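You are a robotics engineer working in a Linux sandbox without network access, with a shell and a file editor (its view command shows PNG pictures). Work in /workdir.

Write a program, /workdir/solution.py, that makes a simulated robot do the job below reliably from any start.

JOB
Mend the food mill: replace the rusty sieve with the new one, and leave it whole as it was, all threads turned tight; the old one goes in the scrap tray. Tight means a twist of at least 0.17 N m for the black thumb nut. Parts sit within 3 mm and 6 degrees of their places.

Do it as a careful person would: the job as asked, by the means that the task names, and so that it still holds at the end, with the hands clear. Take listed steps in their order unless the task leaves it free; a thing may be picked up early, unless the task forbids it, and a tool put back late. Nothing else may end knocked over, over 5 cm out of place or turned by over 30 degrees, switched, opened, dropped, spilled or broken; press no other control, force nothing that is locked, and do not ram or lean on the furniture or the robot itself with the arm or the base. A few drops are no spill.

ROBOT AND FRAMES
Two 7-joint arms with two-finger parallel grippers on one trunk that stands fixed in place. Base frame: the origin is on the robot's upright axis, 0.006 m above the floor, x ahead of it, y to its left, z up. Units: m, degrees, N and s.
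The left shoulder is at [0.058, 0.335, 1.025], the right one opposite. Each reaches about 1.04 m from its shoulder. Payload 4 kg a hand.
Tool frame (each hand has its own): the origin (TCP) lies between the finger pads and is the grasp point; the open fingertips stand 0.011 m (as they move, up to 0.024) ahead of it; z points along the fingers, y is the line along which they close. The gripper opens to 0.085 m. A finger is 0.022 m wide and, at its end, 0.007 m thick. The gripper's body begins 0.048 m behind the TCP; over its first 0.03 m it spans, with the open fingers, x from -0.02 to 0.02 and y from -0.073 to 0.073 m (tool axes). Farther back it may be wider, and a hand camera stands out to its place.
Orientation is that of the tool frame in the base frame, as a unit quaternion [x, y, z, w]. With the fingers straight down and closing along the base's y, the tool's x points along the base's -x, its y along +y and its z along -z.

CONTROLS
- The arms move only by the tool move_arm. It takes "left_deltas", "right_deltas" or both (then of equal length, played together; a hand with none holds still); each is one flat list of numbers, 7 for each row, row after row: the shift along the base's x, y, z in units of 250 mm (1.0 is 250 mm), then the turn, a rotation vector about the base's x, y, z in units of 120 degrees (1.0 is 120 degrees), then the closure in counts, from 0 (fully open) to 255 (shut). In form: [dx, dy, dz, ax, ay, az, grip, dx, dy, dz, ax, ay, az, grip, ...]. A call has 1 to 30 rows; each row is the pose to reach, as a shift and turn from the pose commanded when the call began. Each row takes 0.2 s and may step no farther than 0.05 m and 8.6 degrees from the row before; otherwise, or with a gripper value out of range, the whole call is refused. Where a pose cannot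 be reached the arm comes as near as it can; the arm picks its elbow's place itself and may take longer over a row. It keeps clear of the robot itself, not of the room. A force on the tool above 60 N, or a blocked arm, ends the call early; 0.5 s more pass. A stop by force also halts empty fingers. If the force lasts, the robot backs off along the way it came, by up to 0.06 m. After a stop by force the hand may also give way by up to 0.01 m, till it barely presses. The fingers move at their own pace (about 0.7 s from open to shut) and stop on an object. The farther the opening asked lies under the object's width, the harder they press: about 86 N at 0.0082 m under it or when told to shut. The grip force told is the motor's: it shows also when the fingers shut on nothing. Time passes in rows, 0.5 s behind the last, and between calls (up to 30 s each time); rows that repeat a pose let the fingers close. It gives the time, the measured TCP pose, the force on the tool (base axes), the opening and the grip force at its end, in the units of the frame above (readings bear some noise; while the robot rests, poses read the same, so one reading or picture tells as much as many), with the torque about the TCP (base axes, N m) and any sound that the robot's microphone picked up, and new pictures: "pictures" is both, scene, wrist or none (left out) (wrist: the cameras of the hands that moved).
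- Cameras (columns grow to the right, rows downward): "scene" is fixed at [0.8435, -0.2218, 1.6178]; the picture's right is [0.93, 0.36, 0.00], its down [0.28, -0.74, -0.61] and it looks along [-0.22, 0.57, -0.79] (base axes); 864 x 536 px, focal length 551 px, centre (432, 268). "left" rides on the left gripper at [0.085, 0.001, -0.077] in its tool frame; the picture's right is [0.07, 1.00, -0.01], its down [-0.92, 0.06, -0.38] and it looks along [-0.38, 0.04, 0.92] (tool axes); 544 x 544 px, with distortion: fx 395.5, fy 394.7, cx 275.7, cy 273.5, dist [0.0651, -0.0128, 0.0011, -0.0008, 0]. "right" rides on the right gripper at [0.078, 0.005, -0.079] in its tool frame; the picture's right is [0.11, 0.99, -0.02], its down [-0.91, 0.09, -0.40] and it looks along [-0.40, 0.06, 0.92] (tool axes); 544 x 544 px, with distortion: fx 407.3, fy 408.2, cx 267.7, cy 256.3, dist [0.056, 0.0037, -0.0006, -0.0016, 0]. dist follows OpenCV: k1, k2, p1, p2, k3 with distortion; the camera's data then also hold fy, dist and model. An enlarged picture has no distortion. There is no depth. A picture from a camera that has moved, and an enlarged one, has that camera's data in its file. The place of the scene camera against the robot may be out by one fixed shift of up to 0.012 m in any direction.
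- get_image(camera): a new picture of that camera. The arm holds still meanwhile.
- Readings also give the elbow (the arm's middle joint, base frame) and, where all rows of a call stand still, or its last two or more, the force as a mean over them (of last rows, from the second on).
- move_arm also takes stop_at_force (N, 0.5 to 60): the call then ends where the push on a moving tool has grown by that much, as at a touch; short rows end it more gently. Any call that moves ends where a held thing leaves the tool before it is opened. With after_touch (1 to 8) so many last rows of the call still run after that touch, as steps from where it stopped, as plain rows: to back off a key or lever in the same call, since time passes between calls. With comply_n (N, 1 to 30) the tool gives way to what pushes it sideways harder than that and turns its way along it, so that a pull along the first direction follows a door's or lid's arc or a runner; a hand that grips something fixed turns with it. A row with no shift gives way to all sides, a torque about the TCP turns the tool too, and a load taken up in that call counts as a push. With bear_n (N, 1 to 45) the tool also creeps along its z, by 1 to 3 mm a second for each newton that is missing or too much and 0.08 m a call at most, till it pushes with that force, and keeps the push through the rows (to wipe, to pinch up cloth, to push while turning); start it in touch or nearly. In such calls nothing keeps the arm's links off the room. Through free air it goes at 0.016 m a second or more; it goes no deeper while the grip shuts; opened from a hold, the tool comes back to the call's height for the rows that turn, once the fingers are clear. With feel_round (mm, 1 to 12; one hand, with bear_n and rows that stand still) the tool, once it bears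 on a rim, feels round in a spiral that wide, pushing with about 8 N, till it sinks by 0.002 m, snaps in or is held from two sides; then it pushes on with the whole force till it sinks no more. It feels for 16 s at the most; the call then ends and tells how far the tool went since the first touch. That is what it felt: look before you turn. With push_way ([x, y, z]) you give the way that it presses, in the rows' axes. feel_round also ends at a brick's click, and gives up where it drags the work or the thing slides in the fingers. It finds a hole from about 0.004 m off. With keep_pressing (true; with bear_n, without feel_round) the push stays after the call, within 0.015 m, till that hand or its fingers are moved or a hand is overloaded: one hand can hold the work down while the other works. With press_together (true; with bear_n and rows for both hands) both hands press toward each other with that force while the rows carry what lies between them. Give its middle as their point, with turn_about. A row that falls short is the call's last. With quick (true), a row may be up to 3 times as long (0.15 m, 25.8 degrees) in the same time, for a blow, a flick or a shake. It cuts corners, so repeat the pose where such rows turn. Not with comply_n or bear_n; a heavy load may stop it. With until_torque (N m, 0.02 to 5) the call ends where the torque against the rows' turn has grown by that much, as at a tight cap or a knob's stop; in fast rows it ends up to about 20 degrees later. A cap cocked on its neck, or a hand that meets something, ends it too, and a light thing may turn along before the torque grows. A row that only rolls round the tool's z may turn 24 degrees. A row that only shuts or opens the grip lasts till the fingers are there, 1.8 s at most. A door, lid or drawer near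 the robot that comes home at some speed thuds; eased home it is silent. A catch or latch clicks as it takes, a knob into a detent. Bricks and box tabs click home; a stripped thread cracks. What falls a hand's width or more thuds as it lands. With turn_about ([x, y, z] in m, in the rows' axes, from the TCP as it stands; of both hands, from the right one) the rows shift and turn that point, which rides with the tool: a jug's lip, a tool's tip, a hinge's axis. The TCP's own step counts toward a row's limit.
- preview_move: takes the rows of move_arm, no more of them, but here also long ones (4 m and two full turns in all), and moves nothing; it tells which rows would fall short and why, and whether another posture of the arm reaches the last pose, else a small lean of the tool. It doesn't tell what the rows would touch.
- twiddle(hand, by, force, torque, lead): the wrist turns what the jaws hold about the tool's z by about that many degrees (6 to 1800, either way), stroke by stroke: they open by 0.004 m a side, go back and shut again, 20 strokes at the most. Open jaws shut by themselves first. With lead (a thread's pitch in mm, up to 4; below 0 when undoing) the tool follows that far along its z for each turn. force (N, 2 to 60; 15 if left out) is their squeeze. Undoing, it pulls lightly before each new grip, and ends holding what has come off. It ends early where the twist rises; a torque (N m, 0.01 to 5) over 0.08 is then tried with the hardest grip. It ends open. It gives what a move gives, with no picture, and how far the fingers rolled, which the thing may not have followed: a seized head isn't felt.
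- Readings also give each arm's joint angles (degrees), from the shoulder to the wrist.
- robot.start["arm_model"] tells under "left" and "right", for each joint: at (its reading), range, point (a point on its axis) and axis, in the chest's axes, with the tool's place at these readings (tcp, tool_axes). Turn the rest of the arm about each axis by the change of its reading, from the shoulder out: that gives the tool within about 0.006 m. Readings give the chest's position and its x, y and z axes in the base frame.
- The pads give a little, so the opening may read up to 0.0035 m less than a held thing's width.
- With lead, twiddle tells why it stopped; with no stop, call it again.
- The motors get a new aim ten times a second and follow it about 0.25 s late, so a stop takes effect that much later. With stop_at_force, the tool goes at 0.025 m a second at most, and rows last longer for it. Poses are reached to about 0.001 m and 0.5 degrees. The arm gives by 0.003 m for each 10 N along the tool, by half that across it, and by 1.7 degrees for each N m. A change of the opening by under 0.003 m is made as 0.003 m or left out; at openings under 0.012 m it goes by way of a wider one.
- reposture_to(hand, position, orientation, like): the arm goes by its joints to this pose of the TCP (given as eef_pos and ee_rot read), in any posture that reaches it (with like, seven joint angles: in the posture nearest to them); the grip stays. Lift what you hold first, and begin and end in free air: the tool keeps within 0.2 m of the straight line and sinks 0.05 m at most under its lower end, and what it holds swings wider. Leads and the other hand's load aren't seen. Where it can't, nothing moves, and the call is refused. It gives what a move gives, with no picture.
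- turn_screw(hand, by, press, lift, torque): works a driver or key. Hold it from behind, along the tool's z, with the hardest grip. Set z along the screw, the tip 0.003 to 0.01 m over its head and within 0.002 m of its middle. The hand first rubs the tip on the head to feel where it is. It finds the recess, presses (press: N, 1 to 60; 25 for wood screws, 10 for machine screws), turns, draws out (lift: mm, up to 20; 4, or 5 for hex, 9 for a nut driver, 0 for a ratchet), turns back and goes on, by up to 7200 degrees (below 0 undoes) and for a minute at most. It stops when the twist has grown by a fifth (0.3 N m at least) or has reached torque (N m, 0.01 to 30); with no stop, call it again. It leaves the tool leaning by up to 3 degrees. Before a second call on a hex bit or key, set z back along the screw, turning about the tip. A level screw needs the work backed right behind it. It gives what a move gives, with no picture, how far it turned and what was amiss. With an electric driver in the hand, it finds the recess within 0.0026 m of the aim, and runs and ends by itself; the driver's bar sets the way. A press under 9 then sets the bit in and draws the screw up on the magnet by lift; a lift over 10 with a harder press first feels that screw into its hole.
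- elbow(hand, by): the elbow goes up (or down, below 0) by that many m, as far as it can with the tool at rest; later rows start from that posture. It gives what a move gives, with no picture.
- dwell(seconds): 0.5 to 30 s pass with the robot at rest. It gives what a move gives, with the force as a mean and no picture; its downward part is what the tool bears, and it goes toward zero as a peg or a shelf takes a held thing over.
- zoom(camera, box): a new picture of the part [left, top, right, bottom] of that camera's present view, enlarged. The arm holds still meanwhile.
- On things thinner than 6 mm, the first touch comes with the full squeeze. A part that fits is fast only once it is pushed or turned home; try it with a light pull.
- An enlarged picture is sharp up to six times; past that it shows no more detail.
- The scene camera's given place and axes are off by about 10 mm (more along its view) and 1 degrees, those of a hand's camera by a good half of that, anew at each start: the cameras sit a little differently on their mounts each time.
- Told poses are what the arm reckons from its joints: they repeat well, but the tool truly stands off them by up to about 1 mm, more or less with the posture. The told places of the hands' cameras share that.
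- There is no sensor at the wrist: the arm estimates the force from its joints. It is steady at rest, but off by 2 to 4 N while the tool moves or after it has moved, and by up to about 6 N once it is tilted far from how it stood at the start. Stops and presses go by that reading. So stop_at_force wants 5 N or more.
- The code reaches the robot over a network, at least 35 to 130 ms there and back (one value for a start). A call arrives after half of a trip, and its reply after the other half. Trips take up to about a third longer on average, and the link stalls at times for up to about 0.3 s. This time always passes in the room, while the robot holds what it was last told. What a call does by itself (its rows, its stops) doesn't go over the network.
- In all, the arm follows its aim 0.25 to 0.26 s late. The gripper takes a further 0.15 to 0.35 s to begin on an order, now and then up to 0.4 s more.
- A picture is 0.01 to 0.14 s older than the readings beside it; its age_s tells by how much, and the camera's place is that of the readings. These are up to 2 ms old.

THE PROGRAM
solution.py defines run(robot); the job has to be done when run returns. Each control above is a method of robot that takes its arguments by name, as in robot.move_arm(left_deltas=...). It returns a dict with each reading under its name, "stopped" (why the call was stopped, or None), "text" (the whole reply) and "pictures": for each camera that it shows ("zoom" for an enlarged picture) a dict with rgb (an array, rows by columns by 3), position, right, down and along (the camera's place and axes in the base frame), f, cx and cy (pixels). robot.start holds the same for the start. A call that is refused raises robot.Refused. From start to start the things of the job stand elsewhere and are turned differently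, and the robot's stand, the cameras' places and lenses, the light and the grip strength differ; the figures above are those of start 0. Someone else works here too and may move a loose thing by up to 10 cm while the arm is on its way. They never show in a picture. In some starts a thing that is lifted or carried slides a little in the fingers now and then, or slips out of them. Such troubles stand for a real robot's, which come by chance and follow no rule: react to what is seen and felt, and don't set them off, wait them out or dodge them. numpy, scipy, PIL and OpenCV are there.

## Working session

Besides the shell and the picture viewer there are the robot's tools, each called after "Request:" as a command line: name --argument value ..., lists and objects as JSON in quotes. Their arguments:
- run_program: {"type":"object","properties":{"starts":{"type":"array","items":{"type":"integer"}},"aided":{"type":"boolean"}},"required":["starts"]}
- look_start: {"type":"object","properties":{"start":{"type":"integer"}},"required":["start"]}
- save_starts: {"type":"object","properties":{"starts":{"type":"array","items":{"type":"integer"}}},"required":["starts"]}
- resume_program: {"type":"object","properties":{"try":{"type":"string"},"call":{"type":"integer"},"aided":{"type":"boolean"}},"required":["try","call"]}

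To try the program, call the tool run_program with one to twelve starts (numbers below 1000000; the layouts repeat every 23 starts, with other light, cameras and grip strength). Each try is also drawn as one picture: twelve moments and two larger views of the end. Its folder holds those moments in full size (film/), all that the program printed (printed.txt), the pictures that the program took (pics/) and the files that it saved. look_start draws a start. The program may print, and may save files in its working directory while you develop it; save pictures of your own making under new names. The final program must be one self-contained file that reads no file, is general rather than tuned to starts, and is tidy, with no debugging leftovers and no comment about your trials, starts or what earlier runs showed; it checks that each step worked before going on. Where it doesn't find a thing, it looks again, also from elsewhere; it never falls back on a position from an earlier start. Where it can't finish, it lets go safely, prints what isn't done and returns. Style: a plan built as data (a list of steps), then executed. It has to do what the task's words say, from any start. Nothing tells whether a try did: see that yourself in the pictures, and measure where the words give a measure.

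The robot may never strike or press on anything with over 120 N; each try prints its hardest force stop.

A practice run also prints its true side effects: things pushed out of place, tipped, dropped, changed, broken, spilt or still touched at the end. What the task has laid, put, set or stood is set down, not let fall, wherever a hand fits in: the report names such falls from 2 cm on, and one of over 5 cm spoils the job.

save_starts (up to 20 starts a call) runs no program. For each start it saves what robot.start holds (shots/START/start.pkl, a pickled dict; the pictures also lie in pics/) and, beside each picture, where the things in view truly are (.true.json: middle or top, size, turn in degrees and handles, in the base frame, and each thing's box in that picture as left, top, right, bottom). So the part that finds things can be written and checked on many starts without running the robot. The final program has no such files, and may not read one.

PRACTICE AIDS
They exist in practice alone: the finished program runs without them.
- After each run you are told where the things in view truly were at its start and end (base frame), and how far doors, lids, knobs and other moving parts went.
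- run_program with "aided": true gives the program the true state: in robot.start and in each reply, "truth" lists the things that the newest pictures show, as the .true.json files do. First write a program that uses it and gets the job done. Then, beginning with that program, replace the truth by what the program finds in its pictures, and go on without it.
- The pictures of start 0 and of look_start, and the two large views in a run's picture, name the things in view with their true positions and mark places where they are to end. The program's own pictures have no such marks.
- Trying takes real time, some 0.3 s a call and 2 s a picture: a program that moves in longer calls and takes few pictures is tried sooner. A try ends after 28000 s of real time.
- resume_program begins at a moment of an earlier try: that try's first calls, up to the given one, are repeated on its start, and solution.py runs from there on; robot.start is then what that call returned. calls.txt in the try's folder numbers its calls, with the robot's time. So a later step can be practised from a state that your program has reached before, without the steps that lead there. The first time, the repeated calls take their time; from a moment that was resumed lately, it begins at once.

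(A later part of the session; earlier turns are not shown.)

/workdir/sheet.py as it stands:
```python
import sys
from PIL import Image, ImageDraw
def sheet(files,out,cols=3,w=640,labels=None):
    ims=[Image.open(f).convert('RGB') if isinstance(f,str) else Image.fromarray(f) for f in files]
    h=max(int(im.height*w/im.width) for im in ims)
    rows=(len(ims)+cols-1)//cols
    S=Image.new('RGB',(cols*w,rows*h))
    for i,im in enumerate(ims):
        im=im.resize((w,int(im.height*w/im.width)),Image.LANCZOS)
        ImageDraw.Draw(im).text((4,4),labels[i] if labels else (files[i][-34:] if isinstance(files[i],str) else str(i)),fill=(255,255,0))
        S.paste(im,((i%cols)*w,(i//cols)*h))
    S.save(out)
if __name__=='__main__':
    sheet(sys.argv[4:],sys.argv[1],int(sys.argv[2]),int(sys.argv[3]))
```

```bash
cd /workdir && cat src/g_bench.py src/h_job.py
```

```text
# ------------------------------------------------------------------------ finding and handling

ROUGH_TABLE, ROUGH_SIZE = 0.72, 0.96      # only for aiming the first look
EASY_LEAN, STEEPEST_IN_BOWL = 20, 28
LIGHT, FIRM, HARDEST = 0.0025, 0.0055, 0.009      # how far under a thing's width the jaws are sent


class Bench:
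    """What is known of the things on the table, and the ways to find and handle them."""

    def __init__(self, robot):
        self.robot = robot
        self.arms = [Arm(robot, side) for side in ("left", "right")]
        self.arm = self.table = None
        self.bowl, self.bridge, self.crank = (
            Thing("bowl", BOWL), Thing("bridge", BRIDGE), Thing("crank", CRANK))
        self.studs = [Thing("stud", STUD), Thing("stud", STUD)]
        self.nuts = [Thing("thumb nut", NUT), Thing("thumb nut", NUT)]
        self.old, self.new = Thing("rusty sieve", RUSTY_SIEVE), Thing("new sieve", SIEVE)
        self.tray = Thing("scrap tray", TRAY)
        self.works = [self.crank, self.bridge]
        self.mill = [self.bowl, *self.works, *self.studs, *self.nuts, self.old]
        self.things = [*self.mill, self.new, self.tray]
        self.load = {}      # thing in the hand: its pose in the tool's frame

    # Looking

    def others(self, things):
        return [thing for thing in self.things if thing.pose and thing not in things]

    def note(self, things, seen):
        """Take over the poses seen; the rest of the mill goes with the bowl."""
        if self.bowl in things:
            change = seen[things.index(self.bowl)].pose * self.bowl.pose.inverse()
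            for part in self.mill:
                part.pose = change * part.pose
        for thing, sighting in zip(things, seen):
            thing.pose, thing.size, thing.share = sighting.pose, sighting.size, sighting.share

    def group_of(self, thing):
        """The things by which this one is found."""
        if thing in self.mill:
            return [part for part in (self.bowl, self.bridge, *self.studs) if part in self.mill]
        return self.works if thing in self.works else [thing]

    def sight(self, view, thing, radius=0.015):
        """Find the thing in the picture, within radius of where it was last."""
        group = self.group_of(thing)
        twist = group[0].kind.period / 2
        if twist > 45 and radius < 0.05:
            twist = 8
        own = [freedom(0.0003, twist=0.3 if part in self.mill else 5) * (part is self.bridge)
               for part in group]
        ignored = self.mill if thing in self.mill and radius > 0.05 else group
        seen = locate(view, group, radius, twist, 0.1 * (thing is self.tray), self.others(ignored), own)
        if seen:
            self.note(group, seen)
        return bool(seen)

    def overlook(self, point):
        """A picture of the table round the point from high above."""
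        self.travel(self.arm.viewpoint(at_height(point, self.table.height), 0.44))
        view = self.arm.view()
        if not self.load:
            self.table.update(view)
        return view

    def sweep(self):
        """Look down on each part of the table in turn, and give the pictures."""
        cells = self.table.cells
        left = apart(cells, self.arm.shoulder) < 1.0
        for _ in range(7):
            gain = ndimage.uniform_filter((left & self.table.bare) * 1.0, 60) * self.table.bare
            gain *= (apart(cells, self.arm.shoulder) < 0.9) * (0.6 - apart(cells, self.bowl.pose.p))
            if gain.max() < 0.015:
                return
            point = cells[np.unravel_index(gain.argmax(), gain.shape)]
            left &= apart(cells, point) > 0.22
            yield self.overlook(point), point

    def seek(self, thing):
        """Find a thing that is not where it was: from above that place, then from elsewhere."""
        if thing.pose and self.sight(self.overlook(self.group_of(thing)[0].pose.p), thing, 0.16):
            return
        for view, point in self.sweep():
            if self.sight_anew(view, thing, point):
                return
        raise Trouble(f"the {thing.name} is not to be seen")

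    def sight_anew(self, view, thing, point):
        group = self.group_of(thing)
        before = [part.at(part.pose) for part in group]
        self.note(group, [part.at(upright(point - UP * group[0].kind.foot * part.size))
                          for part in group])
        if self.sight(view, thing, 0.3):
            return True
        self.note(group, before)
        return False

    def inspect(self, thing, hover):
        """Go to the pose that hover() gives and find the thing from there. Returns the picture."""
        for _ in range(3):
            self.travel(hover())
            view = self.look()
            if self.sight(view, thing):
                return view
            self.seek(thing)
        raise Trouble(f"the {thing.name} does not show clearly from near")

    def look(self):
        """A picture, from which the pose of what is held is taken anew."""
        view, tool = self.arm.view(), self.arm.pose
        if self.load:
            held = [thing.at(tool * pose) for thing, pose in self.load.items()]
            own = [freedom(0.0002, 0.0005, 0.3, 3) * (thing is self.bridge) for thing in self.load]
            twist = 2 * (held[0].kind.period > 0)
            seen = refine([view], held, freedom(0.0007, 0.0002, 0.5, twist), own, spans=(6, 3, 2))
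            if credit(seen) < 0.7:
                slid, = search(view, held, 0.012, 25, axis=tool.R[:, 1])
                slid = refine([view], slid, freedom(0.002, 0.002, 3, 2 * twist), own)
                seen = slid if credit(slid) > credit(seen) + 0.1 else seen
            self.note(list(self.load), seen)
            self.load = {thing: tool.inverse() * thing.pose for thing in self.load}
        return view

    # Moving

    def travel(self, goal):
        """Go to the pose over whatever stands between, no higher than is needed."""
        arm, start = self.arm, self.arm.aim
        parts = [fingers(Pose(), arm.opening), *(thing.at(pose) for thing, pose in self.load.items())]
        carried = np.vstack([part.surface() for part in parts] + [arm.mount(ring(0.035, 0.02, 8))])
        swerve = (wrap(goal.yaw - arm.outward(goal.p)) - wrap(start.yaw - arm.outward(start.p))
                  + wrap(arm.outward(goal.p) - arm.outward(start.p)))
        way = [between(start, goal.moved(vector=-UP * swerve), share).moved(vector=UP * swerve * share)
               for share in np.linspace(0, 1, 21)]
        standing = np.vstack([thing.surface() for thing in self.others(self.load)])
        level = -np.inf
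        for pose in way if apart(start.p, goal.p) > 0.01 or abs(swerve) > 20 else ():
            points = pose(carried)
            under = np.where(apart(points[:, None], standing) < 0.025, standing[:, 2], self.table.height)
            level = max(level, pose.p[2] + 0.012 + (under.max(1) - points[:, 2]).max())
        for pose in way:
            pose.p[2] = max(pose.p[2], level)
        arm.move([way[0]], way[1:], [goal], pace=0.025 if self.load else 0.045)
        self.check_load()

    def check_load(self):
        for thing, pose in self.load.items():
            thing.pose = self.arm.pose * pose
        if self.load and not self.pinches(next(iter(self.load))):
            raise Trouble(f"the {next(iter(self.load)).name} has slipped out of the fingers")

    def pinches(self, thing):
        return (abs(self.arm.opening - thing.kind.width * thing.size) < 0.002
                and self.arm.reading("grip_force") > 8)

    def grasp(self, thing, lean, swerve=0.0, rise=0.0):
        """The tool's pose for holding an upright thing; a nut is taken by two of its flats."""
        heading = self.arm.outward(thing.pose.p) + swerve
        if thing.kind is NUT:
            heading += wrap(thing.pose.yaw - heading, NUT.period)
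        R = pointing(heading, lean)
        height = 0.008 * np.cos(np.radians(lean)) + 0.011 * np.sin(np.radians(lean)) + rise
        return Pose(thing.middle + UP * height - R[:, 2] * (fingertip(thing.kind.width) - 0.008), R)

    def lean_for(self, thing, least=EASY_LEAN, swerve=0.0):
        """The least lean with which the hand gets to the thing and a little above it."""
        for lean in range(least, 60):
            if self.arm.spare_reach(self.grasp(thing, lean, swerve, 0.03)) > 0:
                return lean
        raise Trouble(f"the {thing.name} is out of reach")

    def open_round(self, thing):
        self.arm.grip(thing.kind.width * thing.size + 0.011)

    def squeeze(self, thing, by=FIRM):
        self.arm.grip(thing.kind.width * thing.size - by)
        if not self.pinches(thing):
            raise Trouble(f"the fingers have missed the {thing.name}")

    def reach_round(self, thing, tool):
        """Bring the open fingers straight down to both sides of the thing."""
        self.arm.move([tool.moved(UP * 0.024)])
        if self.arm.feel(tool) > 0.003:
            raise Trouble(f"something is in the way at the {thing.name}")

    def take(self, things, tool, squeeze=FIRM):
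        self.reach_round(things[0], tool)
        self.squeeze(things[0], squeeze)
        self.hold(things)

    def hold(self, things):
        self.load = {thing: self.arm.pose.inverse() * thing.pose for thing in things}
        self.mill = [part for part in self.mill if part not in things]

    def lift(self, by):
        self.arm.move([self.arm.aim.moved(UP * by)], pace=0.012)
        self.check_load()

    def holding_at(self, place, swerve=0.0):
        """The tool's pose that stands what it holds upright at the place."""
        held = next(iter(self.load.values()))
        R = pointing(self.arm.outward(place) + swerve, 0)
        R = swing(R @ held.axis, UP) @ R
        return Pose(place - R @ held.p, R)

    def lower(self, tool, slow=0.008):
        """Bring what is held down to rest, the last part of the way by feel."""
        self.arm.move([at_level(tool, self.arm.aim)], [tool.moved(UP * slow)], pace=0.02)
        short = self.arm.feel(tool)
        self.check_load()
        return short < 0.003

    def let_go(self):
        thing = next(iter(self.load))
        self.load = {}
        self.open_round(thing)
        self.lift(0.03)

    def free_spot(self, footprint):
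        """The roomiest place in reach for a footprint of discs (offset outward, radius)."""
        arm, table = self.arm, self.table
        spots = table.cells[::2, ::2][table.bare[::2, ::2]]
        spots = spots[apart(spots, self.bowl.pose.p) < 0.5]
        standing = cKDTree(np.vstack([thing.surface() for thing in self.others(self.load)])[:, :2])
        outward = unit((spots - arm.shoulder) * (1, 1, 0))
        room = [[arm.spare_reach(self.holding_at(spot + UP * 0.12)) + 0.02 for spot in spots]]
        for offset, radius in footprint:
            centres = spots + offset * outward
            room += [table.margin(centres) - radius, standing.query(centres[:, :2])[0] - radius - 0.02]
        room = np.where(np.array(room[0]) > 0.02, np.min(room, axis=0), -1)
        best = (np.minimum(room, 0.03) - 0.1 * apart(spots, arm.aim.p)).argmax()
        if room[best] < -0.02:
            raise Trouble("there is no room on the table")
        return spots[best]

    def park(self, footprint):
        """Stand what is held on a bare part of the table."""
        thing = next(iter(self.load))
        place = self.free_spot(footprint) - UP * thing.kind.foot * thing.size
        self.travel(self.holding_at(place + UP * 0.018))
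        self.look()
        if not self.lower(self.holding_at(place)):
            raise Trouble(f"the {thing.name} does not come down to the table")
        self.let_go()


# --------------------------------------------------------------------------------------- job

NUT_ROOM = [(0.0, 0.045), (0.06, 0.04)]
WORKS_ROOM = [(-0.11, 0.035), (0.0, 0.085), (0.11, 0.035)]
NEAR, FAR = 0, 1


class Job(Bench):
    """The steps of the repair. Each can be begun again after it has raised Trouble."""

    def glimpse_mill(self, view):
        """Where the picture shows a blue bridge across a red handle, or None."""
        group = [part.at(upright((0.6, 0, ROUGH_TABLE)), ROUGH_SIZE) for part in (self.bowl, self.bridge)]
        pivot = centre_of(group[0])
        shifts = np.array([(x, y, 0) for x in steps_within(0.45, 0.008) for y in steps_within(1, 0.008)])
        near_red = ndimage.maximum_filter(view.colours["red"], int(0.25 * view.f / (view.camera.p - pivot)[2]))
        shifts = shifts[view.sample(near_red, view.project(pivot + shifts), 0) > 0.5]
        scores = np.array([colour_match(view, regrouped(group, pivot, vector=UP * yaw), shifts)
                           for yaw in range(0, 360, 5)])
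        if scores.size and scores.max() > 0.6:
            yaw, place = np.unravel_index(scores.argmax(), scores.shape)
            return group[0].pose.moved(shifts[place], UP * 5 * yaw)
        return None

    def first_views(self):
        yield View(self.robot.get_image(camera="scene")["pictures"]["scene"])
        for arm in self.arms:
            arm.reposture(Pose(arm.shoulder + (0.42, 0, 0.08), pointing(0, 45)))
        yield View(self.robot.get_image(camera="scene")["pictures"]["scene"])
        for arm in self.arms:
            yield arm.view()

    def find_mill(self):
        for scene in self.first_views():
            rough = self.glimpse_mill(scene)
            if rough:
                break
        else:
            raise Trouble("the mill is not to be seen")
        self.arm, idle = sorted(self.arms, key=lambda arm: apart(arm.shoulder, rough.p))
        idle.move([idle.aim.moved(EY * idle.sign * max(0, 0.2 - idle.sign * idle.aim.p[1]))])
        self.measure_mill(rough)
        scene.told = scene.told.moved(self.bowl.pose.p - rough.p)
        self.table = Table(self.bowl.pose.p)
        self.table.update(scene, apart(self.table.cells, self.bowl.pose.p) < 0.25)

    def measure_mill(self, rough):
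        """Get the mill's pose and size, and the true seat of the camera, from four sides."""
        arm, views, sightings = self.arm, [], []
        group = [part.at(rough, ROUGH_SIZE) for part in (self.bowl, self.bridge)]
        stands = [lambda mill: arm.viewpoint(mill(UP * RIM), 0.38),
                  lambda mill: arm.viewpoint(mill((0.04, 0, RIM)), 0.28, lean=40),
                  lambda mill: Pose(mill(UP * 0.19), pointing(arm.outward(mill.p) + 80, 0)),
                  lambda mill: Pose(mill(UP * 0.17), pointing(arm.outward(mill.p) - 80, 0))]
        for stand in stands:
            arm.reposture(stand(group[0].pose))
            views.append(arm.view())
            views[-1].error = views[0].error
            seen = locate(views[-1], group, *((0.03, 3, 0.1) if sightings else (0.16, 40, 0.12)))
            if not seen:
                raise Trouble("the mill does not show clearly")
            sightings.append(refine(views[-1:], seen, freedom(0.003, 0.01, 1, 2, 0.03)))
            group = bowl, bridge = calibrate(views, sightings)
        studs = sorted((bowl.pose * Pose(EY * side * STUD_OUT * bowl.size) for side in (1, -1)),
                       key=lambda pose: apart(pose.p, arm.shoulder))
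        nuts = [self.nuts[0].at(pose.moved(UP * NUT_SEAT * bowl.size), bowl.size) for pose in studs]
        crank, *nuts = (search(views[0], [part], 0.002, part.kind.period / 2)[0][0]
                        for part in (self.crank.at(bowl.pose, bowl.size), *nuts))
        group = [bowl, bridge, crank, *nuts]
        own = [freedom(), freedom(0.0005, 0.0002, 0, 0.3), freedom(0.001, 0.0002, 0.3, 2),
               *[freedom(0.001, 0.001, 0, 8)] * 2]
        for spans in ((6, 3, 2), (2, 2)):
            group = refine(views, group, freedom(0.005, 0.005, 0, 2, 0.02), own, calibrate=True, spans=spans)
        if min(part.share for part in group[:3]) < 0.55:
            raise Trouble("the pictures of the mill do not agree")
        arm.camera_error = views[0].error
        self.bowl.pose, size = bowl.pose, group[0].size
        for part, pose in zip(self.mill, [bowl.pose] * 3 + studs * 2 + [bowl.pose.moved(UP * SIEVE_SEAT * size)]):
            part.pose, part.size = pose, size
        self.note([self.bowl, self.bridge, self.crank, *self.nuts], group)
        self.new.size, self.crank_turn = size, wrap(self.crank.pose.yaw - self.bowl.pose.yaw)

    def survey_table(self):
        for view, point in self.sweep():
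            for thing in (self.new, self.tray):
                if not thing.pose:
                    self.sight_anew(view, thing, point)
            if self.new.pose and self.tray.pose:
                return
        raise Trouble(f"the {(self.tray if self.new.pose else self.new).name} is not to be seen")

    # The thumb nuts

    def seat_on(self, stud):
        return stud.outward(UP * NUT_SEAT)

    def stroke_at(self, stud):
        """The lean and half the sweep of the strokes that turn a nut on this stud."""
        lean = self.lean_for(self.nuts[0].at(upright(self.seat_on(stud), self.arm.outward(stud.pose.p) + 54)), 0, 54)
        return (lean + 3, 54) if lean else (0, 126)

    def inspect_nut(self, nut, stud, swerve):
        """Find a nut on its stud. Returns how high it stands over its seat."""
        self.open_round(nut)
        view = self.inspect(nut, lambda: self.grasp(nut, self.stroke_at(stud)[0], swerve, 0.03))
        seen = locate(view, [nut], 0.008, 18)
        if not seen:
            raise Trouble("the thumb nut does not stand on its stud")
        seat, ray = self.seat_on(stud), centre_of(seen[0]) - view.camera.p
        along = (seat - seen[0].pose.p)[:2] @ ray[:2] / (ray[:2] @ ray[:2])
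        nut.pose = seen[0].pose.moved(along * ray)
        return nut.pose.p[2] - seat[2]

    def swerve_at(self, nut):
        return wrap(self.arm.aim.yaw - self.arm.outward(nut.pose.p))

    def wind(self, nut, swerve, **options):
        """Turn the gripped nut till the hand has this swerve. False if it was stopped."""
        before, lead = self.swerve_at(nut), PITCH * nut.size
        through = self.arm.screw(nut.pose.p, swerve - before, lead, **options)
        angle = self.swerve_at(nut) - before
        nut.pose = nut.pose.moved(UP * lead * angle / 360, UP * angle)
        return through

    def regrip(self, nut, swerve, squeeze):
        self.open_round(nut)
        self.arm.screw(nut.pose.p, NUT.period * round((swerve - self.swerve_at(nut)) / NUT.period))
        self.squeeze(nut, squeeze)

    def take_off_nut(self, end):
        nut, stud = self.nuts[end], self.studs[end]
        if nut in self.mill:
            self.unscrew(nut, stud)
        if self.load:
            self.park(NUT_ROOM)

    def unscrew(self, nut, stud):
        self.inspect_nut(nut, stud, 18 - self.stroke_at(stud)[1])
        lean, half = self.stroke_at(stud)
        free = max(self.seat_on(stud)[2] + THREAD * nut.size + 0.0006, nut.pose.p[2] + 0.001)
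        self.reach_round(nut, self.grasp(nut, lean, 18 - half))
        self.squeeze(nut, HARDEST)
        self.wind(nut, self.swerve_at(nut) + 30, pace=8)
        if not self.sight(self.arm.view(), nut):
            self.wind(nut, self.swerve_at(nut) - 30, pace=8)
            raise Trouble("the mill turns along with the thumb nut")
        self.wind(nut, half)
        while nut.pose.p[2] < free:
            self.regrip(nut, -half, FIRM)
            if not self.wind(nut, half):
                raise Trouble("the thumb nut does not turn")
        mill = self.mill
        self.hold([nut])
        self.lift(0.022)
        if not self.sight(self.look(), stud):
            self.lift(-0.022)
            self.mill = mill
            self.let_go()
            raise Trouble("the thumb nut has not come off")

    def screw_on_nut(self, end):
        nut, stud = self.nuts[end], self.studs[end]
        lean, half = self.stroke_at(stud)
        if nut in self.mill:
            self.inspect_nut(nut, stud, half - 18)
            self.reach_round(nut, self.grasp(nut, lean, half - 18))
            self.squeeze(nut, LIGHT)
        else:
            self.set_nut_on(nut, stud, lean, half)
        self.tighten(nut, stud, lean, half)
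        self.lift(0.03)
        if self.inspect_nut(nut, stud, 0) > 0.0015:
            raise Trouble("the thumb nut sticks above its seat")

    def set_nut_on(self, nut, stud, lean, half):
        self.open_round(nut)
        self.inspect(nut, lambda: self.grasp(nut, self.lean_for(nut, lean), rise=0.03))
        self.take([nut], self.grasp(nut, self.lean_for(nut, lean)))
        aside = -0.012 * toward(self.arm.outward(stud.pose.p) + half)
        view = self.inspect(stud, lambda: self.holding_at(self.seat_on(stud) + aside + UP * 0.028, half))
        seen = locate(view, [stud], 0.001, behind=self.others([stud]))
        seat = self.seat_on(seen[0] if seen else stud)
        if not self.lower(self.holding_at(seat + UP * (THREAD * nut.size - 0.0005), half), 0.01):
            raise Trouble("the thumb nut does not go over its stud")
        self.load = {}
        self.mill.append(nut)

    def twist_let_go(self, nut):
        """Open the fingers, and give the twist that they had kept up on the nut."""
        held = self.arm.reading("torque")[2]
        self.open_round(nut)
        return held - self.arm.reading("torque")[2]

    def tighten(self, nut, stud, lean, half):
        """Run the nut down with a light grip, then turn it with a firm one till it is tight."""
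        seated = False
        while nut.pose.p[2] > self.seat_on(stud)[2] - 0.003:
            if seated:
                through = self.wind(nut, self.swerve_at(nut) - 20, pace=8)
            elif nut.pose.p[2] < self.seat_on(stud)[2] + 0.002:
                through = self.wind(nut, -half, until_torque=0.25)
            else:
                through = self.wind(nut, -half)
            twist = self.twist_let_go(nut)
            if seated and twist > 0.25:
                return
            seated = twist > 0.12
            if not through:
                self.arm.aim = self.arm.pose
                self.arm.move([self.grasp(nut, lean, self.swerve_at(nut))])
            self.regrip(nut, max(self.swerve_at(nut), 40 - half) if seated else half, FIRM if seated else LIGHT)
        raise Trouble("the thumb nut does not get tight")

    # The works and the sieves

    def pick(self, things, least=EASY_LEAN):
        thing = things[0]
        self.open_round(thing)
        view = self.inspect(thing, lambda: self.grasp(thing, self.lean_for(thing, least), rise=0.06))
        if thing in self.mill:
            seen = locate(view, [thing], 0.004, thing.kind.period / 2, behind=self.others([thing]))
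            if not seen:
                raise Trouble(f"the {thing.name} is not in its place in the mill")
            self.note([thing], seen)
        self.take(things, self.grasp(thing, self.lean_for(thing, least)), HARDEST)

    def lift_out_works(self):
        if self.crank in self.mill:
            self.pick(self.works)
            self.lift(0.04)
        if self.load:
            self.park(WORKS_ROOM)

    def scrap_old_sieve(self):
        def place(rise=0.0):
            return self.tray.pose(UP * (TRAY_FLOOR + rise))

        self.inspect(self.tray, lambda: self.arm.viewpoint(place(), 0.3))
        needed = self.lean_for(self.old.at(upright(place())))
        self.pick([self.old], min(needed, STEEPEST_IN_BOWL))
        tilt = max(0, needed - STEEPEST_IN_BOWL)

        def tool(rise=0.0):
            middle = place(rise + 0.052 * np.sin(np.radians(tilt)))
            return Pose(middle, turn(toward(self.arm.outward(middle) - 90) * tilt)) * self.holding_at(middle).moved(-middle)

        self.inspect(self.tray, lambda: tool(0.07))
        self.lower(tool())
        self.let_go()

    def fit_new_sieve(self):
        def tool(rise=0.0):
            return self.holding_at(self.bowl.outward(UP * SIEVE_SEAT) + UP * rise)

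        self.pick([self.new])
        self.inspect(self.bowl, lambda: tool(0.1))
        if not self.lower(tool(), 0.012):
            raise Trouble("the new sieve does not go down to its seat")
        self.let_go()
        self.mill.append(self.new)

    def put_back_works(self):
        def tool(rise=0.0):
            held = self.load[self.bridge]
            return self.bowl.pose.moved(UP * rise) * held.inverse()

        self.inspect(self.bowl, lambda: self.arm.viewpoint(centre_of(self.bowl), 0.25))
        self.pick(self.works)
        self.inspect(self.bowl, lambda: tool(0.09))
        if not self.lower(tool(), 0.028):
            raise Trouble("the bridge does not go down over the studs")
        self.mill += self.works
        self.let_go()

    def stand_clear(self):
        self.arm.move([self.arm.aim.moved(UP * 0.03)])
        self.overlook(self.bowl.pose.p)


PLAN = [
    ("find the mill", Job.find_mill),
    ("find the new sieve and the scrap tray", Job.survey_table),
    ("take off the near thumb nut", Job.take_off_nut, NEAR),
    ("take off the far thumb nut", Job.take_off_nut, FAR),
    ("lift out the crank, bridge and paddle", Job.lift_out_works),
    ("put the rusty sieve in the scrap tray", Job.scrap_old_sieve),
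    ("lay the new sieve in the bowl", Job.fit_new_sieve),
    ("put back the crank, bridge and paddle", Job.put_back_works),
    ("screw the far thumb nut tight", Job.screw_on_nut, FAR),
    ("screw the near thumb nut tight", Job.screw_on_nut, NEAR),
    ("stand clear", Job.stand_clear),
]


def run(robot):
    job = Job(robot)
    for title, step, *details in PLAN:
        step(job, *details)
```

```bash
cd /workdir && cat dev.py rv.py t8.py; ls runs; for s in 22 0; do echo == $s; cut -c1-230 runs/017_start$s/log.txt | head -90; done
```

```text
import glob,pickle,sys,json
import numpy as np,cv2
from sheet import sheet
def load(*names):
    g={}
    for n in names: exec(compile(open(glob.glob(f'/workdir/src/{n}*.py')[0]).read(),n,'exec'),g)
    return g
def P(f): return pickle.load(open(f,'rb'))
def draw(view,bodies,behind=(),k=2,col=(0,255,0),crop=None):
    im=cv2.resize(view.rgb,None,fx=k,fy=k,interpolation=cv2.INTER_CUBIC)
    im=(255*(im/255.)**0.7).astype(np.uint8);allp=[]
    for b in bodies:
        pts,_=b.edges(view.camera.p,[*bodies,*behind,*view.hand])
        for u in view.project(b.outward(pts)):
            u=np.clip((u+0.5)*k-0.5,-5000,5000);allp.append(u)
            cv2.circle(im,(int(round(u[0])),int(round(u[1]))),1,col,-1)
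    if crop is not None and allp:
        a=np.array(allp);c=(a.min(0)+a.max(0))/2;h=int((a.max(0)-a.min(0)).max()/2+crop);h=min(h,min(im.shape[:2])//2)
        c=np.clip(c,h,np.array(im.shape[1::-1])-h).astype(int);im=im[c[1]-h:c[1]+h,c[0]-h:c[0]+h]
    return np.ascontiguousarray(im)
def T(tr,name): return [t for t in tr if t['name']==name]
def HV(g,f,err=None):
    pic=P(f);return g['View'](pic,err or g['Pose'](),[g['fingers'](g['Pose'](*pic['tool'][:2]),pic['tool'][2])])
def mm(v): return (np.array(v)*1000).round(1).tolist()
def ALL(): return load(*[f.split('/')[-1][:2] for f in sorted(glob.glob('/workdir/src/*.py'))])
def RV(g,run,n,err=None):
    d=P(glob.glob(f'/workdir/runs/{run}/v{n:03d}.pkl')[0]);Pose=g['Pose'];R=d['told'][1]
    pic=dict(rgb=cv2.imdecode(d['png'],1),f=d['f'],cx=d['centre'][0]+.5,cy=d['centre'][1]+.5,position=d['told'][0],right=R[:,0],down=R[:,1],along=R[:,2])
    v=g['View'](pic,err or Pose(*d['error']),[g['fingers'](Pose(*d['tool'][:2]),d['tool'][2])]);v.tool=Pose(*d['tool'][:2]);v.opening=d['tool'][2];v.truth=d['truth'];v.bare=d['bare']
    K={'bowl':'BOWL','crank':'CRANK','bridge':'BRIDGE','stud':'STUD','thumb nut':'NUT','rusty sieve':'RUSTY_SIEVE','new sieve':'SIEVE','scrap tray':'TRAY'}
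    v.things=[g['Thing'](n,g[K[n]],p and Pose(*p),s) for n,p,s,_,_ in d['things']];v.load=[t for t,x in zip(v.things,d['things']) if x[3]]
    return v
def views_of(run): return [int(f[-7:-4]) for f in sorted(glob.glob(f'/workdir/runs/{run}/v???.pkl'))]
from dev import *
G=ALL();ims=[];lab=[]
cols,w=int(sys.argv[1]),int(sys.argv[2]);raw=False
for a in sys.argv[3:]:
    if a=='raw': raw=True;continue
    if 'start' in a: run=a;continue
    for n in (views_of(run) if a=='all' else [int(a)]):
        v=RV(G,run,n);ims.append(draw(v,[] if raw else [t for t in v.things if t.pose]));lab.append(f'{run} {n}')
sheet(ims,'v/a.jpg',cols,w,lab)
from dev import *
G=ALL();globals().update(G)
class FakeArm:
    def __init__(s,views): s.v=iter(views);s.shoulder=np.array([.06,.33,1])
    def reposture(s,p): pass
    def viewpoint(s,*a): pass
    def view(s): return next(s.v)
for run in sys.argv[1:]:
    ns=views_of(run);views=[RV(G,run,n,Pose()) for n in ns[:4]]
    class R: start=P('shots/0/start.pkl')
    j=Job(R);j.arm=FakeArm(views);b=T(views[0].truth,'blue mill bridge')[0]
    j.measure_mill(upright(at_height(b['centre'],.72),b['yaw']));e=j.arm.camera_error
    print(run,mm(e.p),turn_between(np.eye(3),e.R).round(2),'table',mm(j.bowl.pose.p[2]-T(views[0].truth,'food mill bowl')[0]['foot_top_z'][0]),mm(j.bridge.outward(UP*.085)-b['centre']),round(j.bowl.size*.2385/b['size'][1],4),[round(float(t.share),2) for t in j.mill],[mm(n.pose.p-j.seat_on(s)) for n,s in zip(j.nuts,j.studs)])
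    for v in views:
        g=refine([v],[j.bowl,j.bridge,j.crank],freedom(.003,.003,0,2),behind=j.nuts);print('    ',mm(g[0].pose.p-j.bowl.pose.p),round(g[0].pose.yaw-j.bowl.pose.yaw,2))
    pickle.dump((e.p,e.R),open(f'runs/{run}/cal.pkl','wb'))
003_start22
004_start22
005_start22
006_start22
007_start22
008_start22
009_start22
010_start22
011_start22
012_start22
013_start22
014_start22
015_start16
015_start17
015_start22
015_start8
016_start0
016_start16
016_start22
017_start0
017_start16
017_start17
017_start22
== 22
0 0 STEP 0 find the mill real 0
2 4     move 7 p(372.7 -200.8 1079.4) e(-0.4 -0.8 -0.2) r0.2 F[1, -2, -1] Tz0.03 w85.1 g0 j[28, 4, 6, 96, 0, 80, 158]
3 12     repo (-0.3 -0.0 0.4) p(543.1 589.5 1084.8) e(0.0 0.0 0.0) r0.0 F[1, -1, -1] Tz0.09 w85.1 g0 j[-28, 17, 1, 83, -1, 58, 3]
4 12   view
5 18     repo (0.1 -0.5 -0.1) p(487.8 532.2 961.8) e(0.0 0.0 0.0) r0.0 F[2, 0, 1] Tz0.10 w85.1 g0 j[-32, 10, -6, 130, -6, 0, 8]
6 18   view
7 24     repo (0.2 0.2 0.3) p(547.6 589.0 902.7) e(0.0 0.0 0.0) r0.0 F[0, -1, 0] Tz0.05 w85.1 g0 j[-26, 40, 3, 76, -2, 64, -78]
8 24   view
9 34     repo (-0.3 -0.2 0.3) p(553.7 591.2 883.4) e(0.0 0.0 0.0) r0.0 F[1, -1, 0] Tz0.12 w85.1 g0 j[-28, 42, 0, 76, 0, 62, 80]
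10 34   view
10 34   seen bowl (550.7 591.4 712.4) yaw -55.6 tilt 0.0 size 1.002 share 0.94
10 34   seen bridge (550.8 591.5 712.2) yaw -55.8 tilt 0.0 size 1.002 share 0.85 err(-0.2 0.5 0.4) true yaw -56.0 tilt 0
10 34   seen crank (551.2 591.1 712.3) yaw -55.8 tilt 0.2 size 1.002 share 0.80 err(-0.0 -0.1 0.2) true yaw -56.0 tilt 0
10 34   seen thumb nut (462.0 533.2 802.6) yaw -47.7 tilt 0.0 size 1.002 share 0.25 err(-3.0 1.2 0.6) true yaw -56.0 tilt 0
10 34   seen thumb nut (637.8 650.3 803.7) yaw -44.0 tilt 0.0 size 1.002 share 0.66 err(-0.2 1.3 -0.3) true yaw 46.0 tilt 0
10 34   cam (-1.1 0.2 5.2) [-0.09  0.58 -0.49]
10 34 STEP 1 find the new sieve and the scrap tray real 44
11 40     move 15 p(296.2 692.0 1056.8) e(-0.4 0.2 0.1) r0.2 F[2, -1, 0] Tz0.09 w85.1 g0 j[-36, 2, 23, 107, -3, 49, 5]
12 40   view
12 40   NOT SIGHTED new sieve
12 40   NOT SIGHTED scrap tray
13 46     move 9 p(588.7 574.0 1056.3) e(0.4 -0.1 -0.4) r0.3 F[0, -1, 1] Tz0.08 w85.1 g0 j[-20, 22, 8, 81, -5, 55, 6]
14 46   view
14 46   seen new sieve (607.0 393.2 712.4) yaw 0.0 tilt 0.0 size 1.002 share 0.81 err(-1.0 0.2 -0.6) true yaw -70.0 tilt 0
14 46   seen scrap tray (803.0 363.7 710.8) yaw -29.5 tilt 0.0 size 1.071 share 0.91
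14 46 STEP 2 take off the near thumb nut real 63
15 52     grip 1 p(588.5 574.1 1056.3) e(0.2 -0.0 -0.4) r0.3 F[0, -1, 1] Tz0.08 w37.1 g0 j[-20, 22, 8, 81, -5, 55, 6]
16 56     move 17 p(462.5 533.0 859.4) e(0.5 -0.2 -0.4) r0.3 F[0, 1, 2] Tz0.11 w37.1 g0 j[-38, 33, -16, 101, 11, 48, 101]
17 56   view
17 56   seen bowl (551.3 591.8 712.4) yaw -55.7 tilt 0.0 size 1.002 share 0.98
17 56   seen bridge (551.3 591.9 712.2) yaw -55.9 tilt 0.0 size 1.002 share 0.84 err(0.3 0.9 0.4) true yaw -56.0 tilt 0
17 56   nut height 1.27 (464.5 531.6 804.3) off stud (1.8 0.3 1.3) [([0.465, 0.532, 0.812], -56.0), ([0.638, 0.649, 0.814], 46.0)]
18 58     move 3 p(464.5 531.6 855.2) e(0.0 0.0 -0.2) r0.3 F[0, -1, 2] Tz0.02 w37.1 g0 j[-36, 33, -13, 101, 9, 47, 92]
19 60     feel 9 p(464.6 532.2 830.8) e(0.1 0.6 -0.6) r0.3 F[1, 0, 1] Tz0.17 w37.1 g0 j[-35, 35, -12, 102, 10, 43, 92]
20 62     grip 1 p(464.1 532.0 830.8) e(-0.4 0.4 -0.6) r0.3 F[3, -1, 1] Tz0.14 w25.5 g76 j[-35, 35, -12, 103, 10, 43, 91]
21 64     screw 4 p(464.4 532.0 830.9) e(-0.1 0.4 -0.6) r0.4 F[0, 0, 1] Tz0.06 w25.5 g77 j[-30, 35, -4, 103, 3, 42, 68]
22 64   view
22 64   seen bowl (551.0 591.4 712.4) yaw -55.8 tilt 0.0 size 1.002 share 0.98
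22 64   seen bridge (551.0 591.6 712.2) yaw -56.0 tilt 0.0 size 1.002 share 0.94 err(0.0 0.6 0.4) true yaw -56.0 tilt 0
23 68     screw 9 p(462.7 529.5 831.7) e(-1.1 -1.5 -0.5) r0.6 F[-5, -1, 0] Tz-0.06 w25.5 g76 j[16, 56, 75, 104, -59, 71, -74]
24 70     grip 1 p(462.8 529.4 831.8) e(-1.0 -1.6 -0.4) r0.7 F[0, 0, 1] Tz-0.05 w36.4 g0 j[15, 56, 75, 104, -58, 71, -74]
25 74     screw 11 p(464.6 531.6 831.7) e(0.1 0.4 -0.5) r0.1 F[0, 0, 1] Tz0.02 w36.4 g0 j[-63, 53, -63, 101, 54, 62, 80]
26 75     grip 1 p(463.8 531.9 831.9) e(-0.7 0.7 -0.3) r0.2 F[-2, 0, 2] Tz0.02 w25.9 g46 j[-63, 53, -63, 101, 54, 62, 80]
27 79     screw 11 p(464.0 528.7 833.5) e(0.2 -2.3 0.4) r0.6 F[-2, -4, 4] Tz0.05 w25.9 g46 j[15, 53, 71, 105, -56, 66, -76]
28 81     grip 1 p(464.0 528.6 833.6) e(0.2 -2.4 0.5) r0.5 F[1, 0, 2] Tz0.04 w36.4 g0 j[15, 53, 71, 105, -56, 66, -76]
29 85     screw 11 p(465.1 531.2 833.6) e(0.6 0.0 0.5) r0.3 F[1, 0, 0] Tz0.00 w36.4 g0 j[-64, 55, -67, 101, 56, 64, 78]
30 86     grip 1 p(462.4 531.7 833.2) e(-2.1 0.5 0.1) r0.2 F[-4, 0, 1] Tz0.00 w25.5 g46 j[-64, 54, -66, 101, 56, 65, 78]
31 90     screw 11 p(463.5 528.7 834.6) e(-0.3 -2.3 0.6) r0.2 F[-3, -3, 3] Tz0.00 w25.5 g46 j[14, 52, 70, 104, -54, 65, -77]
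32 91     grip 1 p(463.4 528.6 834.4) e(-0.4 -2.4 0.4) r0.2 F[-1, 1, 2] Tz0.01 w36.7 g0 j[14, 52, 70, 105, -54, 65, -77]
33 95     screw 11 p(465.1 532.2 833.9) e(0.6 1.0 -0.1) r0.2 F[-1, 0, 0] Tz0.06 w36.7 g0 j[-63, 53, -64, 101, 54, 62, 80]
34 96     grip 1 p(462.8 531.7 834.0) e(-1.7 0.5 0.0) r0.4 F[-3, 0, 1] Tz0.11 w25.5 g46 j[-63, 53, -64, 101, 53, 63, 80]
35 100     screw 11 p(463.5 528.9 835.5) e(-0.3 -2.1 0.7) r0.5 F[-2, -3, 3] Tz0.15 w25.5 g46 j[14, 51, 69, 105, -54, 65, -77]
36 102     grip 1 p(463.4 528.7 835.3) e(-0.4 -2.3 0.5) r0.4 F[0, 0, 0] Tz0.13 w36.4 g0 j[14, 51, 69, 105, -54, 65, -77]
37 106     screw 11 p(465.1 530.6 834.2) e(0.6 -0.6 -0.6) r0.2 F[0, -1, 0] Tz0.15 w36.4 g0 j[-63, 53, -64, 101, 54, 62, 80]
38 108     grip 1 p(462.3 531.0 834.6) e(-2.2 -0.2 -0.2) r0.4 F[-3, -1, 3] Tz0.07 w25.5 g46 j[-63, 53, -64, 101, 54, 63, 80]
39 112     screw 11 p(463.4 528.8 836.3) e(-0.4 -2.2 0.6) r0.2 F[-2, -3, 2] Tz0.00 w25.5 g45 j[14, 51, 69, 104, -54, 65, -78]
40 115     grip 1 p(463.3 529.7 836.4) e(-0.5 -1.3 0.7) r0.3 F[0, -2, 1] Tz0.02 w36.4 g0 j[14, 51, 69, 104, -54, 65, -78]
41 119     screw 11 p(464.9 531.7 835.1) e(0.4 0.5 -0.6) r0.3 F[0, -1, -1] Tz0.08 w36.4 g0 j[-64, 53, -64, 101, 53, 63, 80]
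42 120     grip 1 p(462.9 531.7 835.7) e(-1.6 0.5 -0.0) r0.3 F[-3, 0, 2] Tz0.06 w25.5 g45 j[-63, 53, -64, 101, 53, 63, 80]
43 124     screw 11 p(464.4 528.5 837.6) e(0.6 -2.5 1.0) r0.2 F[-2, -3, 2] Tz0.12 w25.5 g45 j[14, 50, 67, 104, -52, 64, -79]
44 126     grip 1 p(464.4 528.4 837.5) e(0.6 -2.6 0.9) r0.4 F[1, 1, -1] Tz0.07 w36.4 g0 j[14, 50, 67, 104, -52, 64, -79]
45 130     screw 11 p(465.3 531.8 836.5) e(0.8 0.6 -0.1) r0.3 F[0, 0, 0] Tz0.17 w36.4 g0 j[-65, 56, -69, 101, 58, 66, 77]
46 131     grip 1 p(462.9 531.2 836.6) e(-1.6 0.0 -0.0) r0.2 F[-3, -1, 1] Tz0.15 w25.5 g44 j[-65, 56, -69, 101, 57, 67, 77]
47 135     screw 11 p(463.9 527.7 838.2) e(0.1 -3.3 0.7) r0.6 F[-1, -7, 4] Tz0.03 w25.5 g45 j[14, 50, 69, 105, -53, 64, -78]
47 135   held thumb nut (1.7 3.3 24.4) [-0.008 -0.    -1.   ]
48 137     move 4 p(463.6 530.4 859.5) e(-0.2 -0.6 0.0) r0.2 F[0, -1, -4] Tz-0.02 w25.9 g46 j[15, 49, 70, 103, -50, 67, -80]
49 137   view
49 137   seen thumb nut (463.4 533.6 831.6) yaw -98.7 tilt 0.6 size 1.002 share 0.14 err(1.5 2.6 2.7) true yaw -120.0 tilt 7
49 137   held thumb nut (1.6 2.9 24.4) [-0.008  0.    -1.   ]
49 137   NOT SIGHTED stud
50 140     move 4 p(455.8 526.6 843.1) e(-8.0 -4.4 5.6) r0.7 F[-19, -10, 12] Tz0.14 w25.9 g46 j[14, 50, 69, 105, -52, 65, -79]
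51 142     grip 1 p(456.1 526.3 844.0) e(-7.7 -4.7 6.5) r0.7 F[1, -1, 0] Tz0.03 w36.4 g0 j[14, 50, 69, 105, -51, 65, -79]
52 143     move 4 p(464.0 531.0 867.1) e(0.2 0.0 -0.4) r0.3 F[1, 1, -2] Tz0.11 w36.4 g0 j[14, 48, 70, 102, -49, 68, -81]
52 143 TROUBLE the thumb nut has not come off
52 143 Traceback (most recent call last):
  File "solution.py", line 1426, in run
    try: _run(_S)
         ~~~~^^^^
  File "solution.py", line 1343, in run
    step(job, *details)
    ~~~~^^^^^^^^^^^^^^^
  File "solution.py", line 1422, in g
    _log('STEP',i,title,'real %.0f'%(time.time()-t0));return f(j,*a)
                                                             ~^^^^^^
  File "solution.py", line 1178, in take_off_nut
    self.unscrew(nut, stud)
    ~~~~~~~~~~~~^^^^^^^^^^^
  File "solution.py", line 1204, in unscrew
    raise Trouble("the thumb nut has not come off")
<run_path>.Trouble: the thumb nut has not come off
== 0
0 0 STEP 0 find the mill real 0
2 4     move 8 p(369.3 -200.3 1051.0) e(-0.5 -0.3 0.8) r0.3 F[0, 2, -1] Tz0.01 w85.1 g0 j[29, 4, 7, 101, -1, 74, 158]
3 11     repo (-0.4 0.6 -0.1) p(565.4 563.5 1076.7) e(0.0 0.0 0.0) r0.0 F[-1, -1, -1] Tz0.14 w85.1 g0 j[-26, 18, 0, 83, -1, 57, 3]
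4 11   view
5 17     repo (-0.3 0.3 -0.4) p(542.6 502.8 955.4) e(0.0 0.0 0.0) r0.0 F[0, 0, 1] Tz-0.02 w85.1 g0 j[-26, 15, -6, 124, -4, 1, 6]
6 17   view
7 24     repo (0.1 -0.2 -0.4) p(615.8 559.0 903.1) e(0.0 0.0 0.0) r0.0 F[-1, 0, 1] Tz0.20 w85.1 g0 j[-22, 46, 0, 63, 0, 71, -80]
8 24   view
9 34     repo (0.2 -0.3 0.2) p(618.7 553.0 873.2) e(0.0 0.0 0.0) r0.0 F[0, 0, 1] Tz0.23 w85.1 g0 j[-23, 48, -2, 65, 2, 66, 79]
10 34   view
10 34   seen bowl (615.3 557.2 714.0) yaw -56.1 tilt 0.0 size 0.925 share 0.93
10 34   seen bridge (615.6 557.5 713.9) yaw -56.0 tilt 0.0 size 0.925 share 0.86 err(-0.4 0.5 -0.5) true yaw -56.0 tilt 0
10 34   seen crank (615.6 557.1 714.0) yaw -55.9 tilt 0.1 size 0.925 share 0.80 err(-0.7 -0.1 -0.7) true yaw -56.0 tilt 0
10 34   seen thumb nut (534.9 502.9 797.4) yaw -38.2 tilt 0.0 size 0.925 share 0.68 err(-0.1 0.9 -0.3) true yaw -56.0 tilt 0
10 34   seen thumb nut (695.9 611.7 797.7) yaw -71.9 tilt 0.0 size 0.925 share 0.63 err(-1.1 -0.3 -1.0) true yaw 162.0 tilt 0
10 34   cam (-1.5 0.8 8.8) [-0.39 -0.2   0.34]
10 34 STEP 1 find the new sieve and the scrap tray real 42
11 39     move 10 p(639.8 432.5 1051.0) e(-0.9 0.0 0.2) r0.5 F[0, 0, 0] Tz-0.04 w85.1 g0 j[-3, 23, 11, 81, -8, 54, 8]
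12 39   view
12 39   seen new sieve (717.0 377.4 714.0) yaw 0.0 tilt 0.0 size 0.925 share 0.80 err(-1.0 1.4 0.1) true yaw 21.0 tilt 0
12 39   seen scrap tray (855.0 191.8 715.8) yaw -36.2 tilt 0.0 size 0.918 share 0.91
12 39 STEP 2 take off the near thumb nut real 50
13 44     grip 1 p(640.0 432.5 1050.6) e(-0.7 0.0 -0.2) r0.5 F[-1, 1, 0] Tz-0.04 w34.9 g0 j[-4, 23, 11, 81, -8, 54, 8]
14 47     move 12 p(534.7 503.6 853.7) e(-0.2 0.7 -0.6) r0.6 F[-2, -1, 2] Tz0.09 w34.9 g0 j[-24, 38, -6, 90, 4, 53, 91]
15 47   view
15 47   seen bowl (615.3 556.7 714.0) yaw -56.2 tilt 0.0 size 0.925 share 0.96
15 47   seen bridge (615.5 556.9 713.9) yaw -56.0 tilt 0.0 size 0.925 share 0.87 err(-0.5 -0.1 -0.5) true yaw -56.0 tilt 0
15 47   nut height 0.76 (535.1 501.4 798.5) off stud (4.3 1.3 0.8) [([0.535, 0.502, 0.807], -56.0), ([0.697, 0.612, 0.808], 162.0)]
16 49     move 2 p(535.2 501.5 849.4) e(0.1 0.1 0.0) r0.5 F[-2, -1, 2] Tz0.08 w34.9 g0 j[-24, 39, -6, 90, 4, 52, 91]
17 51     feel 9 p(534.9 501.7 825.3) e(-0.2 0.3 -0.1) r0.6 F[-1, 0, 2] Tz0.12 w34.9 g0 j[-24, 41, -6, 91, 4, 48, 90]
18 53     grip 1 p(534.7 501.8 825.4) e(-0.4 0.4 0.0) r0.6 F[-3, 0, 3] Tz0.12 w24.0 g85 j[-24, 41, -6, 91, 4, 48, 90]
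19 55     screw 4 p(535.0 502.0 825.4) e(-0.1 0.6 -0.1) r0.5 F[-1, 1, 1] Tz0.09 w24.0 g84 j[-19, 40, 2, 92, -2, 48, 66]
20 55   view
20 55   seen bowl (614.9 556.8 714.0) yaw -56.4 tilt 0.0 size 0.925 share 1.00
20 55   seen bridge (615.3 556.9 713.9) yaw -56.2 tilt 0.0 size 0.925 share 0.90 err(-0.7 -0.1 -0.5) true yaw -56.0 tilt 0
21 59     screw 9 p(534.4 500.5 826.3) e(0.2 -1.3 0.2) r0.4 F[-3, -1, 2] Tz0.09 w24.0 g84 j[19, 63, 78, 94, -63, 78, -77]
22 60     grip 1 p(533.7 502.6 826.5) e(-0.5 0.8 0.4) r0.2 F[-1, 0, 1] Tz0.09 w34.6 g0 j[19, 63, 78, 94, -63, 78, -77]
23 64     screw 11 p(534.9 502.3 826.2) e(0.3 1.1 0.1) r0.2 F[-1, 1, 0] Tz0.16 w34.6 g0 j[-53, 58, -62, 90, 54, 67, 85]
24 66     grip 1 p(534.6 501.8 826.2) e(-0.0 0.6 0.1) r0.2 F[-1, 2, 0] Tz0.13 w24.0 g42 j[-52, 58, -62, 90, 54, 67, 84]
25 69     screw 11 p(534.4 502.0 827.0) e(0.2 0.2 0.1) r0.3 F[-4, -3, 2] Tz0.09 w24.0 g42 j[16, 57, 68, 93, -56, 70, -82]
26 70     grip 1 p(534.5 502.0 827.1) e(0.3 0.2 0.2) r0.4 F[-1, 0, 1] Tz0.11 w34.9 g0 j[16, 57, 68, 93, -56, 70, -82]
27 74     screw 11 p(534.3 502.2 827.1) e(-0.3 1.0 0.2) r0.5 F[-2, 1, 0] Tz0.16 w34.9 g0 j[-53, 57, -62, 90, 54, 67, 85]
28 76     grip 1 p(532.8 502.3 827.2) e(-1.8 1.1 0.3) r0.7 F[-6, 0, 2] Tz0.15 w24.0 g49 j[-52, 57, -62, 90, 54, 67, 85]
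29 80     screw 11 p(533.6 501.8 828.3) e(-0.6 -0.0 0.6) r0.5 F[-4, -1, 0] Tz0.25 w24.0 g50 j[17, 57, 68, 94, -56, 70, -81]
30 81     grip 1 p(534.0 502.0 827.5) e(-0.2 0.2 -0.2) r0.5 F[0, 0, -1] Tz0.24 w34.9 g0 j[17, 57, 68, 94, -56, 70, -81]
31 85     screw 11 p(534.0 502.2 828.0) e(-0.6 1.0 0.3) r0.4 F[0, 0, 2] Tz0.11 w34.9 g0 j[-53, 58, -62, 90, 54, 67, 85]
32 86     grip 1 p(533.8 501.5 828.0) e(-0.8 0.3 0.3) r0.7 F[-2, 0, 2] Tz0.16 w23.7 g42 j[-52, 58, -62, 90, 54, 67, 85]
33 90     screw 11 p(534.7 501.8 829.4) e(0.5 -0.0 0.9) r0.2 F[-2, -2, 0] Tz0.14 w23.7 g42 j[16, 57, 68, 93, -55, 70, -82]
34 91     grip 1 p(534.2 502.4 828.0) e(0.0 0.6 -0.5) r0.4 F[-1, 0, 1] Tz0.17 w34.9 g0 j[16, 57, 68, 93, -55, 70, -82]
35 95     screw 11 p(534.0 502.3 828.2) e(-0.6 1.1 -0.3) r0.3 F[-1, 0, 0] Tz0.14 w34.9 g0 j[-53, 57, -63, 90, 54, 67, 85]
36 96     grip 1 p(534.2 501.3 828.2) e(-0.4 0.1 -0.3) r0.3 F[-1, 0, 0] Tz0.10 w23.7 g43 j[-53, 57, -62, 90, 54, 67, 84]
37 100     screw 11 p(533.7 501.7 829.0) e(-0.5 -0.1 -0.3) r0.2 F[-2, -2, 0] Tz0.12 w23.7 g43 j[16, 57, 68, 94, -56, 70, -82]
38 101     grip 1 p(533.9 501.9 829.4) e(-0.3 0.1 0.1) r0.3 F[-2, 0, 0] Tz0.13 w34.9 g0 j[16, 56, 68, 93, -55, 70, -82]
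39 105     screw 11 p(534.8 501.2 829.3) e(0.2 0.0 -0.0) r0.5 F[0, 0, 0] Tz0.15 w34.9 g0 j[-52, 57, -62, 90, 54, 67, 85]
40 106     grip 1 p(533.5 502.2 829.2) e(-1.1 1.0 -0.1) r0.5 F[-3, 1, 1] Tz0.14 w24.0 g45 j[-52, 57, -62, 90, 54, 67, 85]
41 110     screw 11 p(533.6 501.8 830.4) e(-0.6 -0.0 0.3) r0.1 F[-5, -1, 1] Tz0.16 w24.0 g44 j[16, 56, 67, 94, -54, 69, -82]
42 112     grip 1 p(533.7 501.8 830.5) e(-0.5 -0.0 0.4) r0.2 F[0, 1, 1] Tz0.18 w34.9 g0 j[16, 55, 66, 94, -54, 69, -83]
43 116     screw 11 p(534.5 502.4 830.4) e(-0.1 1.2 0.3) r0.3 F[-2, 1, 2] Tz0.06 w34.9 g0 j[-54, 60, -67, 90, 58, 70, 82]
44 117     grip 1 p(533.6 502.0 829.9) e(-1.0 0.8 -0.2) r0.6 F[-4, 2, 2] Tz0.06 w24.0 g42 j[-54, 60, -67, 90, 57, 71, 83]
45 121     screw 11 p(533.6 502.4 831.3) e(-0.6 0.6 0.3) r0.2 F[-4, 0, 1] Tz0.12 w24.0 g43 j[14, 53, 62, 93, -50, 66, -85]
45 121   held thumb nut (-1.3 -0.1 24.0) [ 0.002  0.001 -1.   ]
46 122     move 4 p(533.3 501.8 852.4) e(-0.9 -0.0 -0.6) r0.2 F[0, 0, -5] Tz0.13 w24.0 g42 j[15, 51, 63, 92, -48, 68, -86]
47 122   view
47 122   seen thumb nut (532.7 502.0 823.2) yaw -106.9 tilt 0.5 size 0.925 share 0.65 err(-0.2 0.0 -0.6) true yaw -125.0 tilt 0
47 122   held thumb nut (0.5 -0.1 26.0) [-0.003  0.006 -1.   ]
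47 122   NOT SIGHTED stud
48 125     move 4 p(533.6 501.9 831.2) e(-0.6 0.1 0.2) r0.4 F[-2, 0, -4] Tz0.13 w24.0 g43 j[14, 53, 62, 94, -50, 65, -85]
49 126     grip 1 p(534.2 502.5 830.9) e(0.0 0.7 -0.1) r0.4 F[0, 0, 0] Tz0.09 w34.9 g0 j[14, 53, 62, 93, -50, 66, -86]
50 128     move 4 p(533.9 502.3 861.1) e(-0.3 0.5 0.1) r0.4 F[-1, 0, -2] Tz0.07 w34.9 g0 j[15, 50, 63, 92, -47, 69, -87]
50 128 TROUBLE the thumb nut has not come off
50 128 Traceback (most recent call last):
  File "solution.py", line 1426, in run
    try: _run(_S)
         ~~~~^^^^
  File "solution.py", line 1343, in run
    step(job, *details)
    ~~~~^^^^^^^^^^^^^^^
  File "solution.py", line 1422, in g
    _log('STEP',i,title,'real %.0f'%(time.time()-t0));return f(j,*a)
                                                             ~^^^^^^
  File "solution.py", line 1178, in take_off_nut
    self.unscrew(nut, stud)
    ~~~~~~~~~~~~^^^^^^^^^^^
  File "solution.py", line 1204, in unscrew
    raise Trouble("the thumb nut has not come off")
<run_path>.Trouble: the thumb nut has not come off

50 128 END real 211
```

```bash
cd /workdir && python3 rv.py 3 620 017_start22 8 17 49 017_start0 15 20 47
```

```text
(no output)
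```

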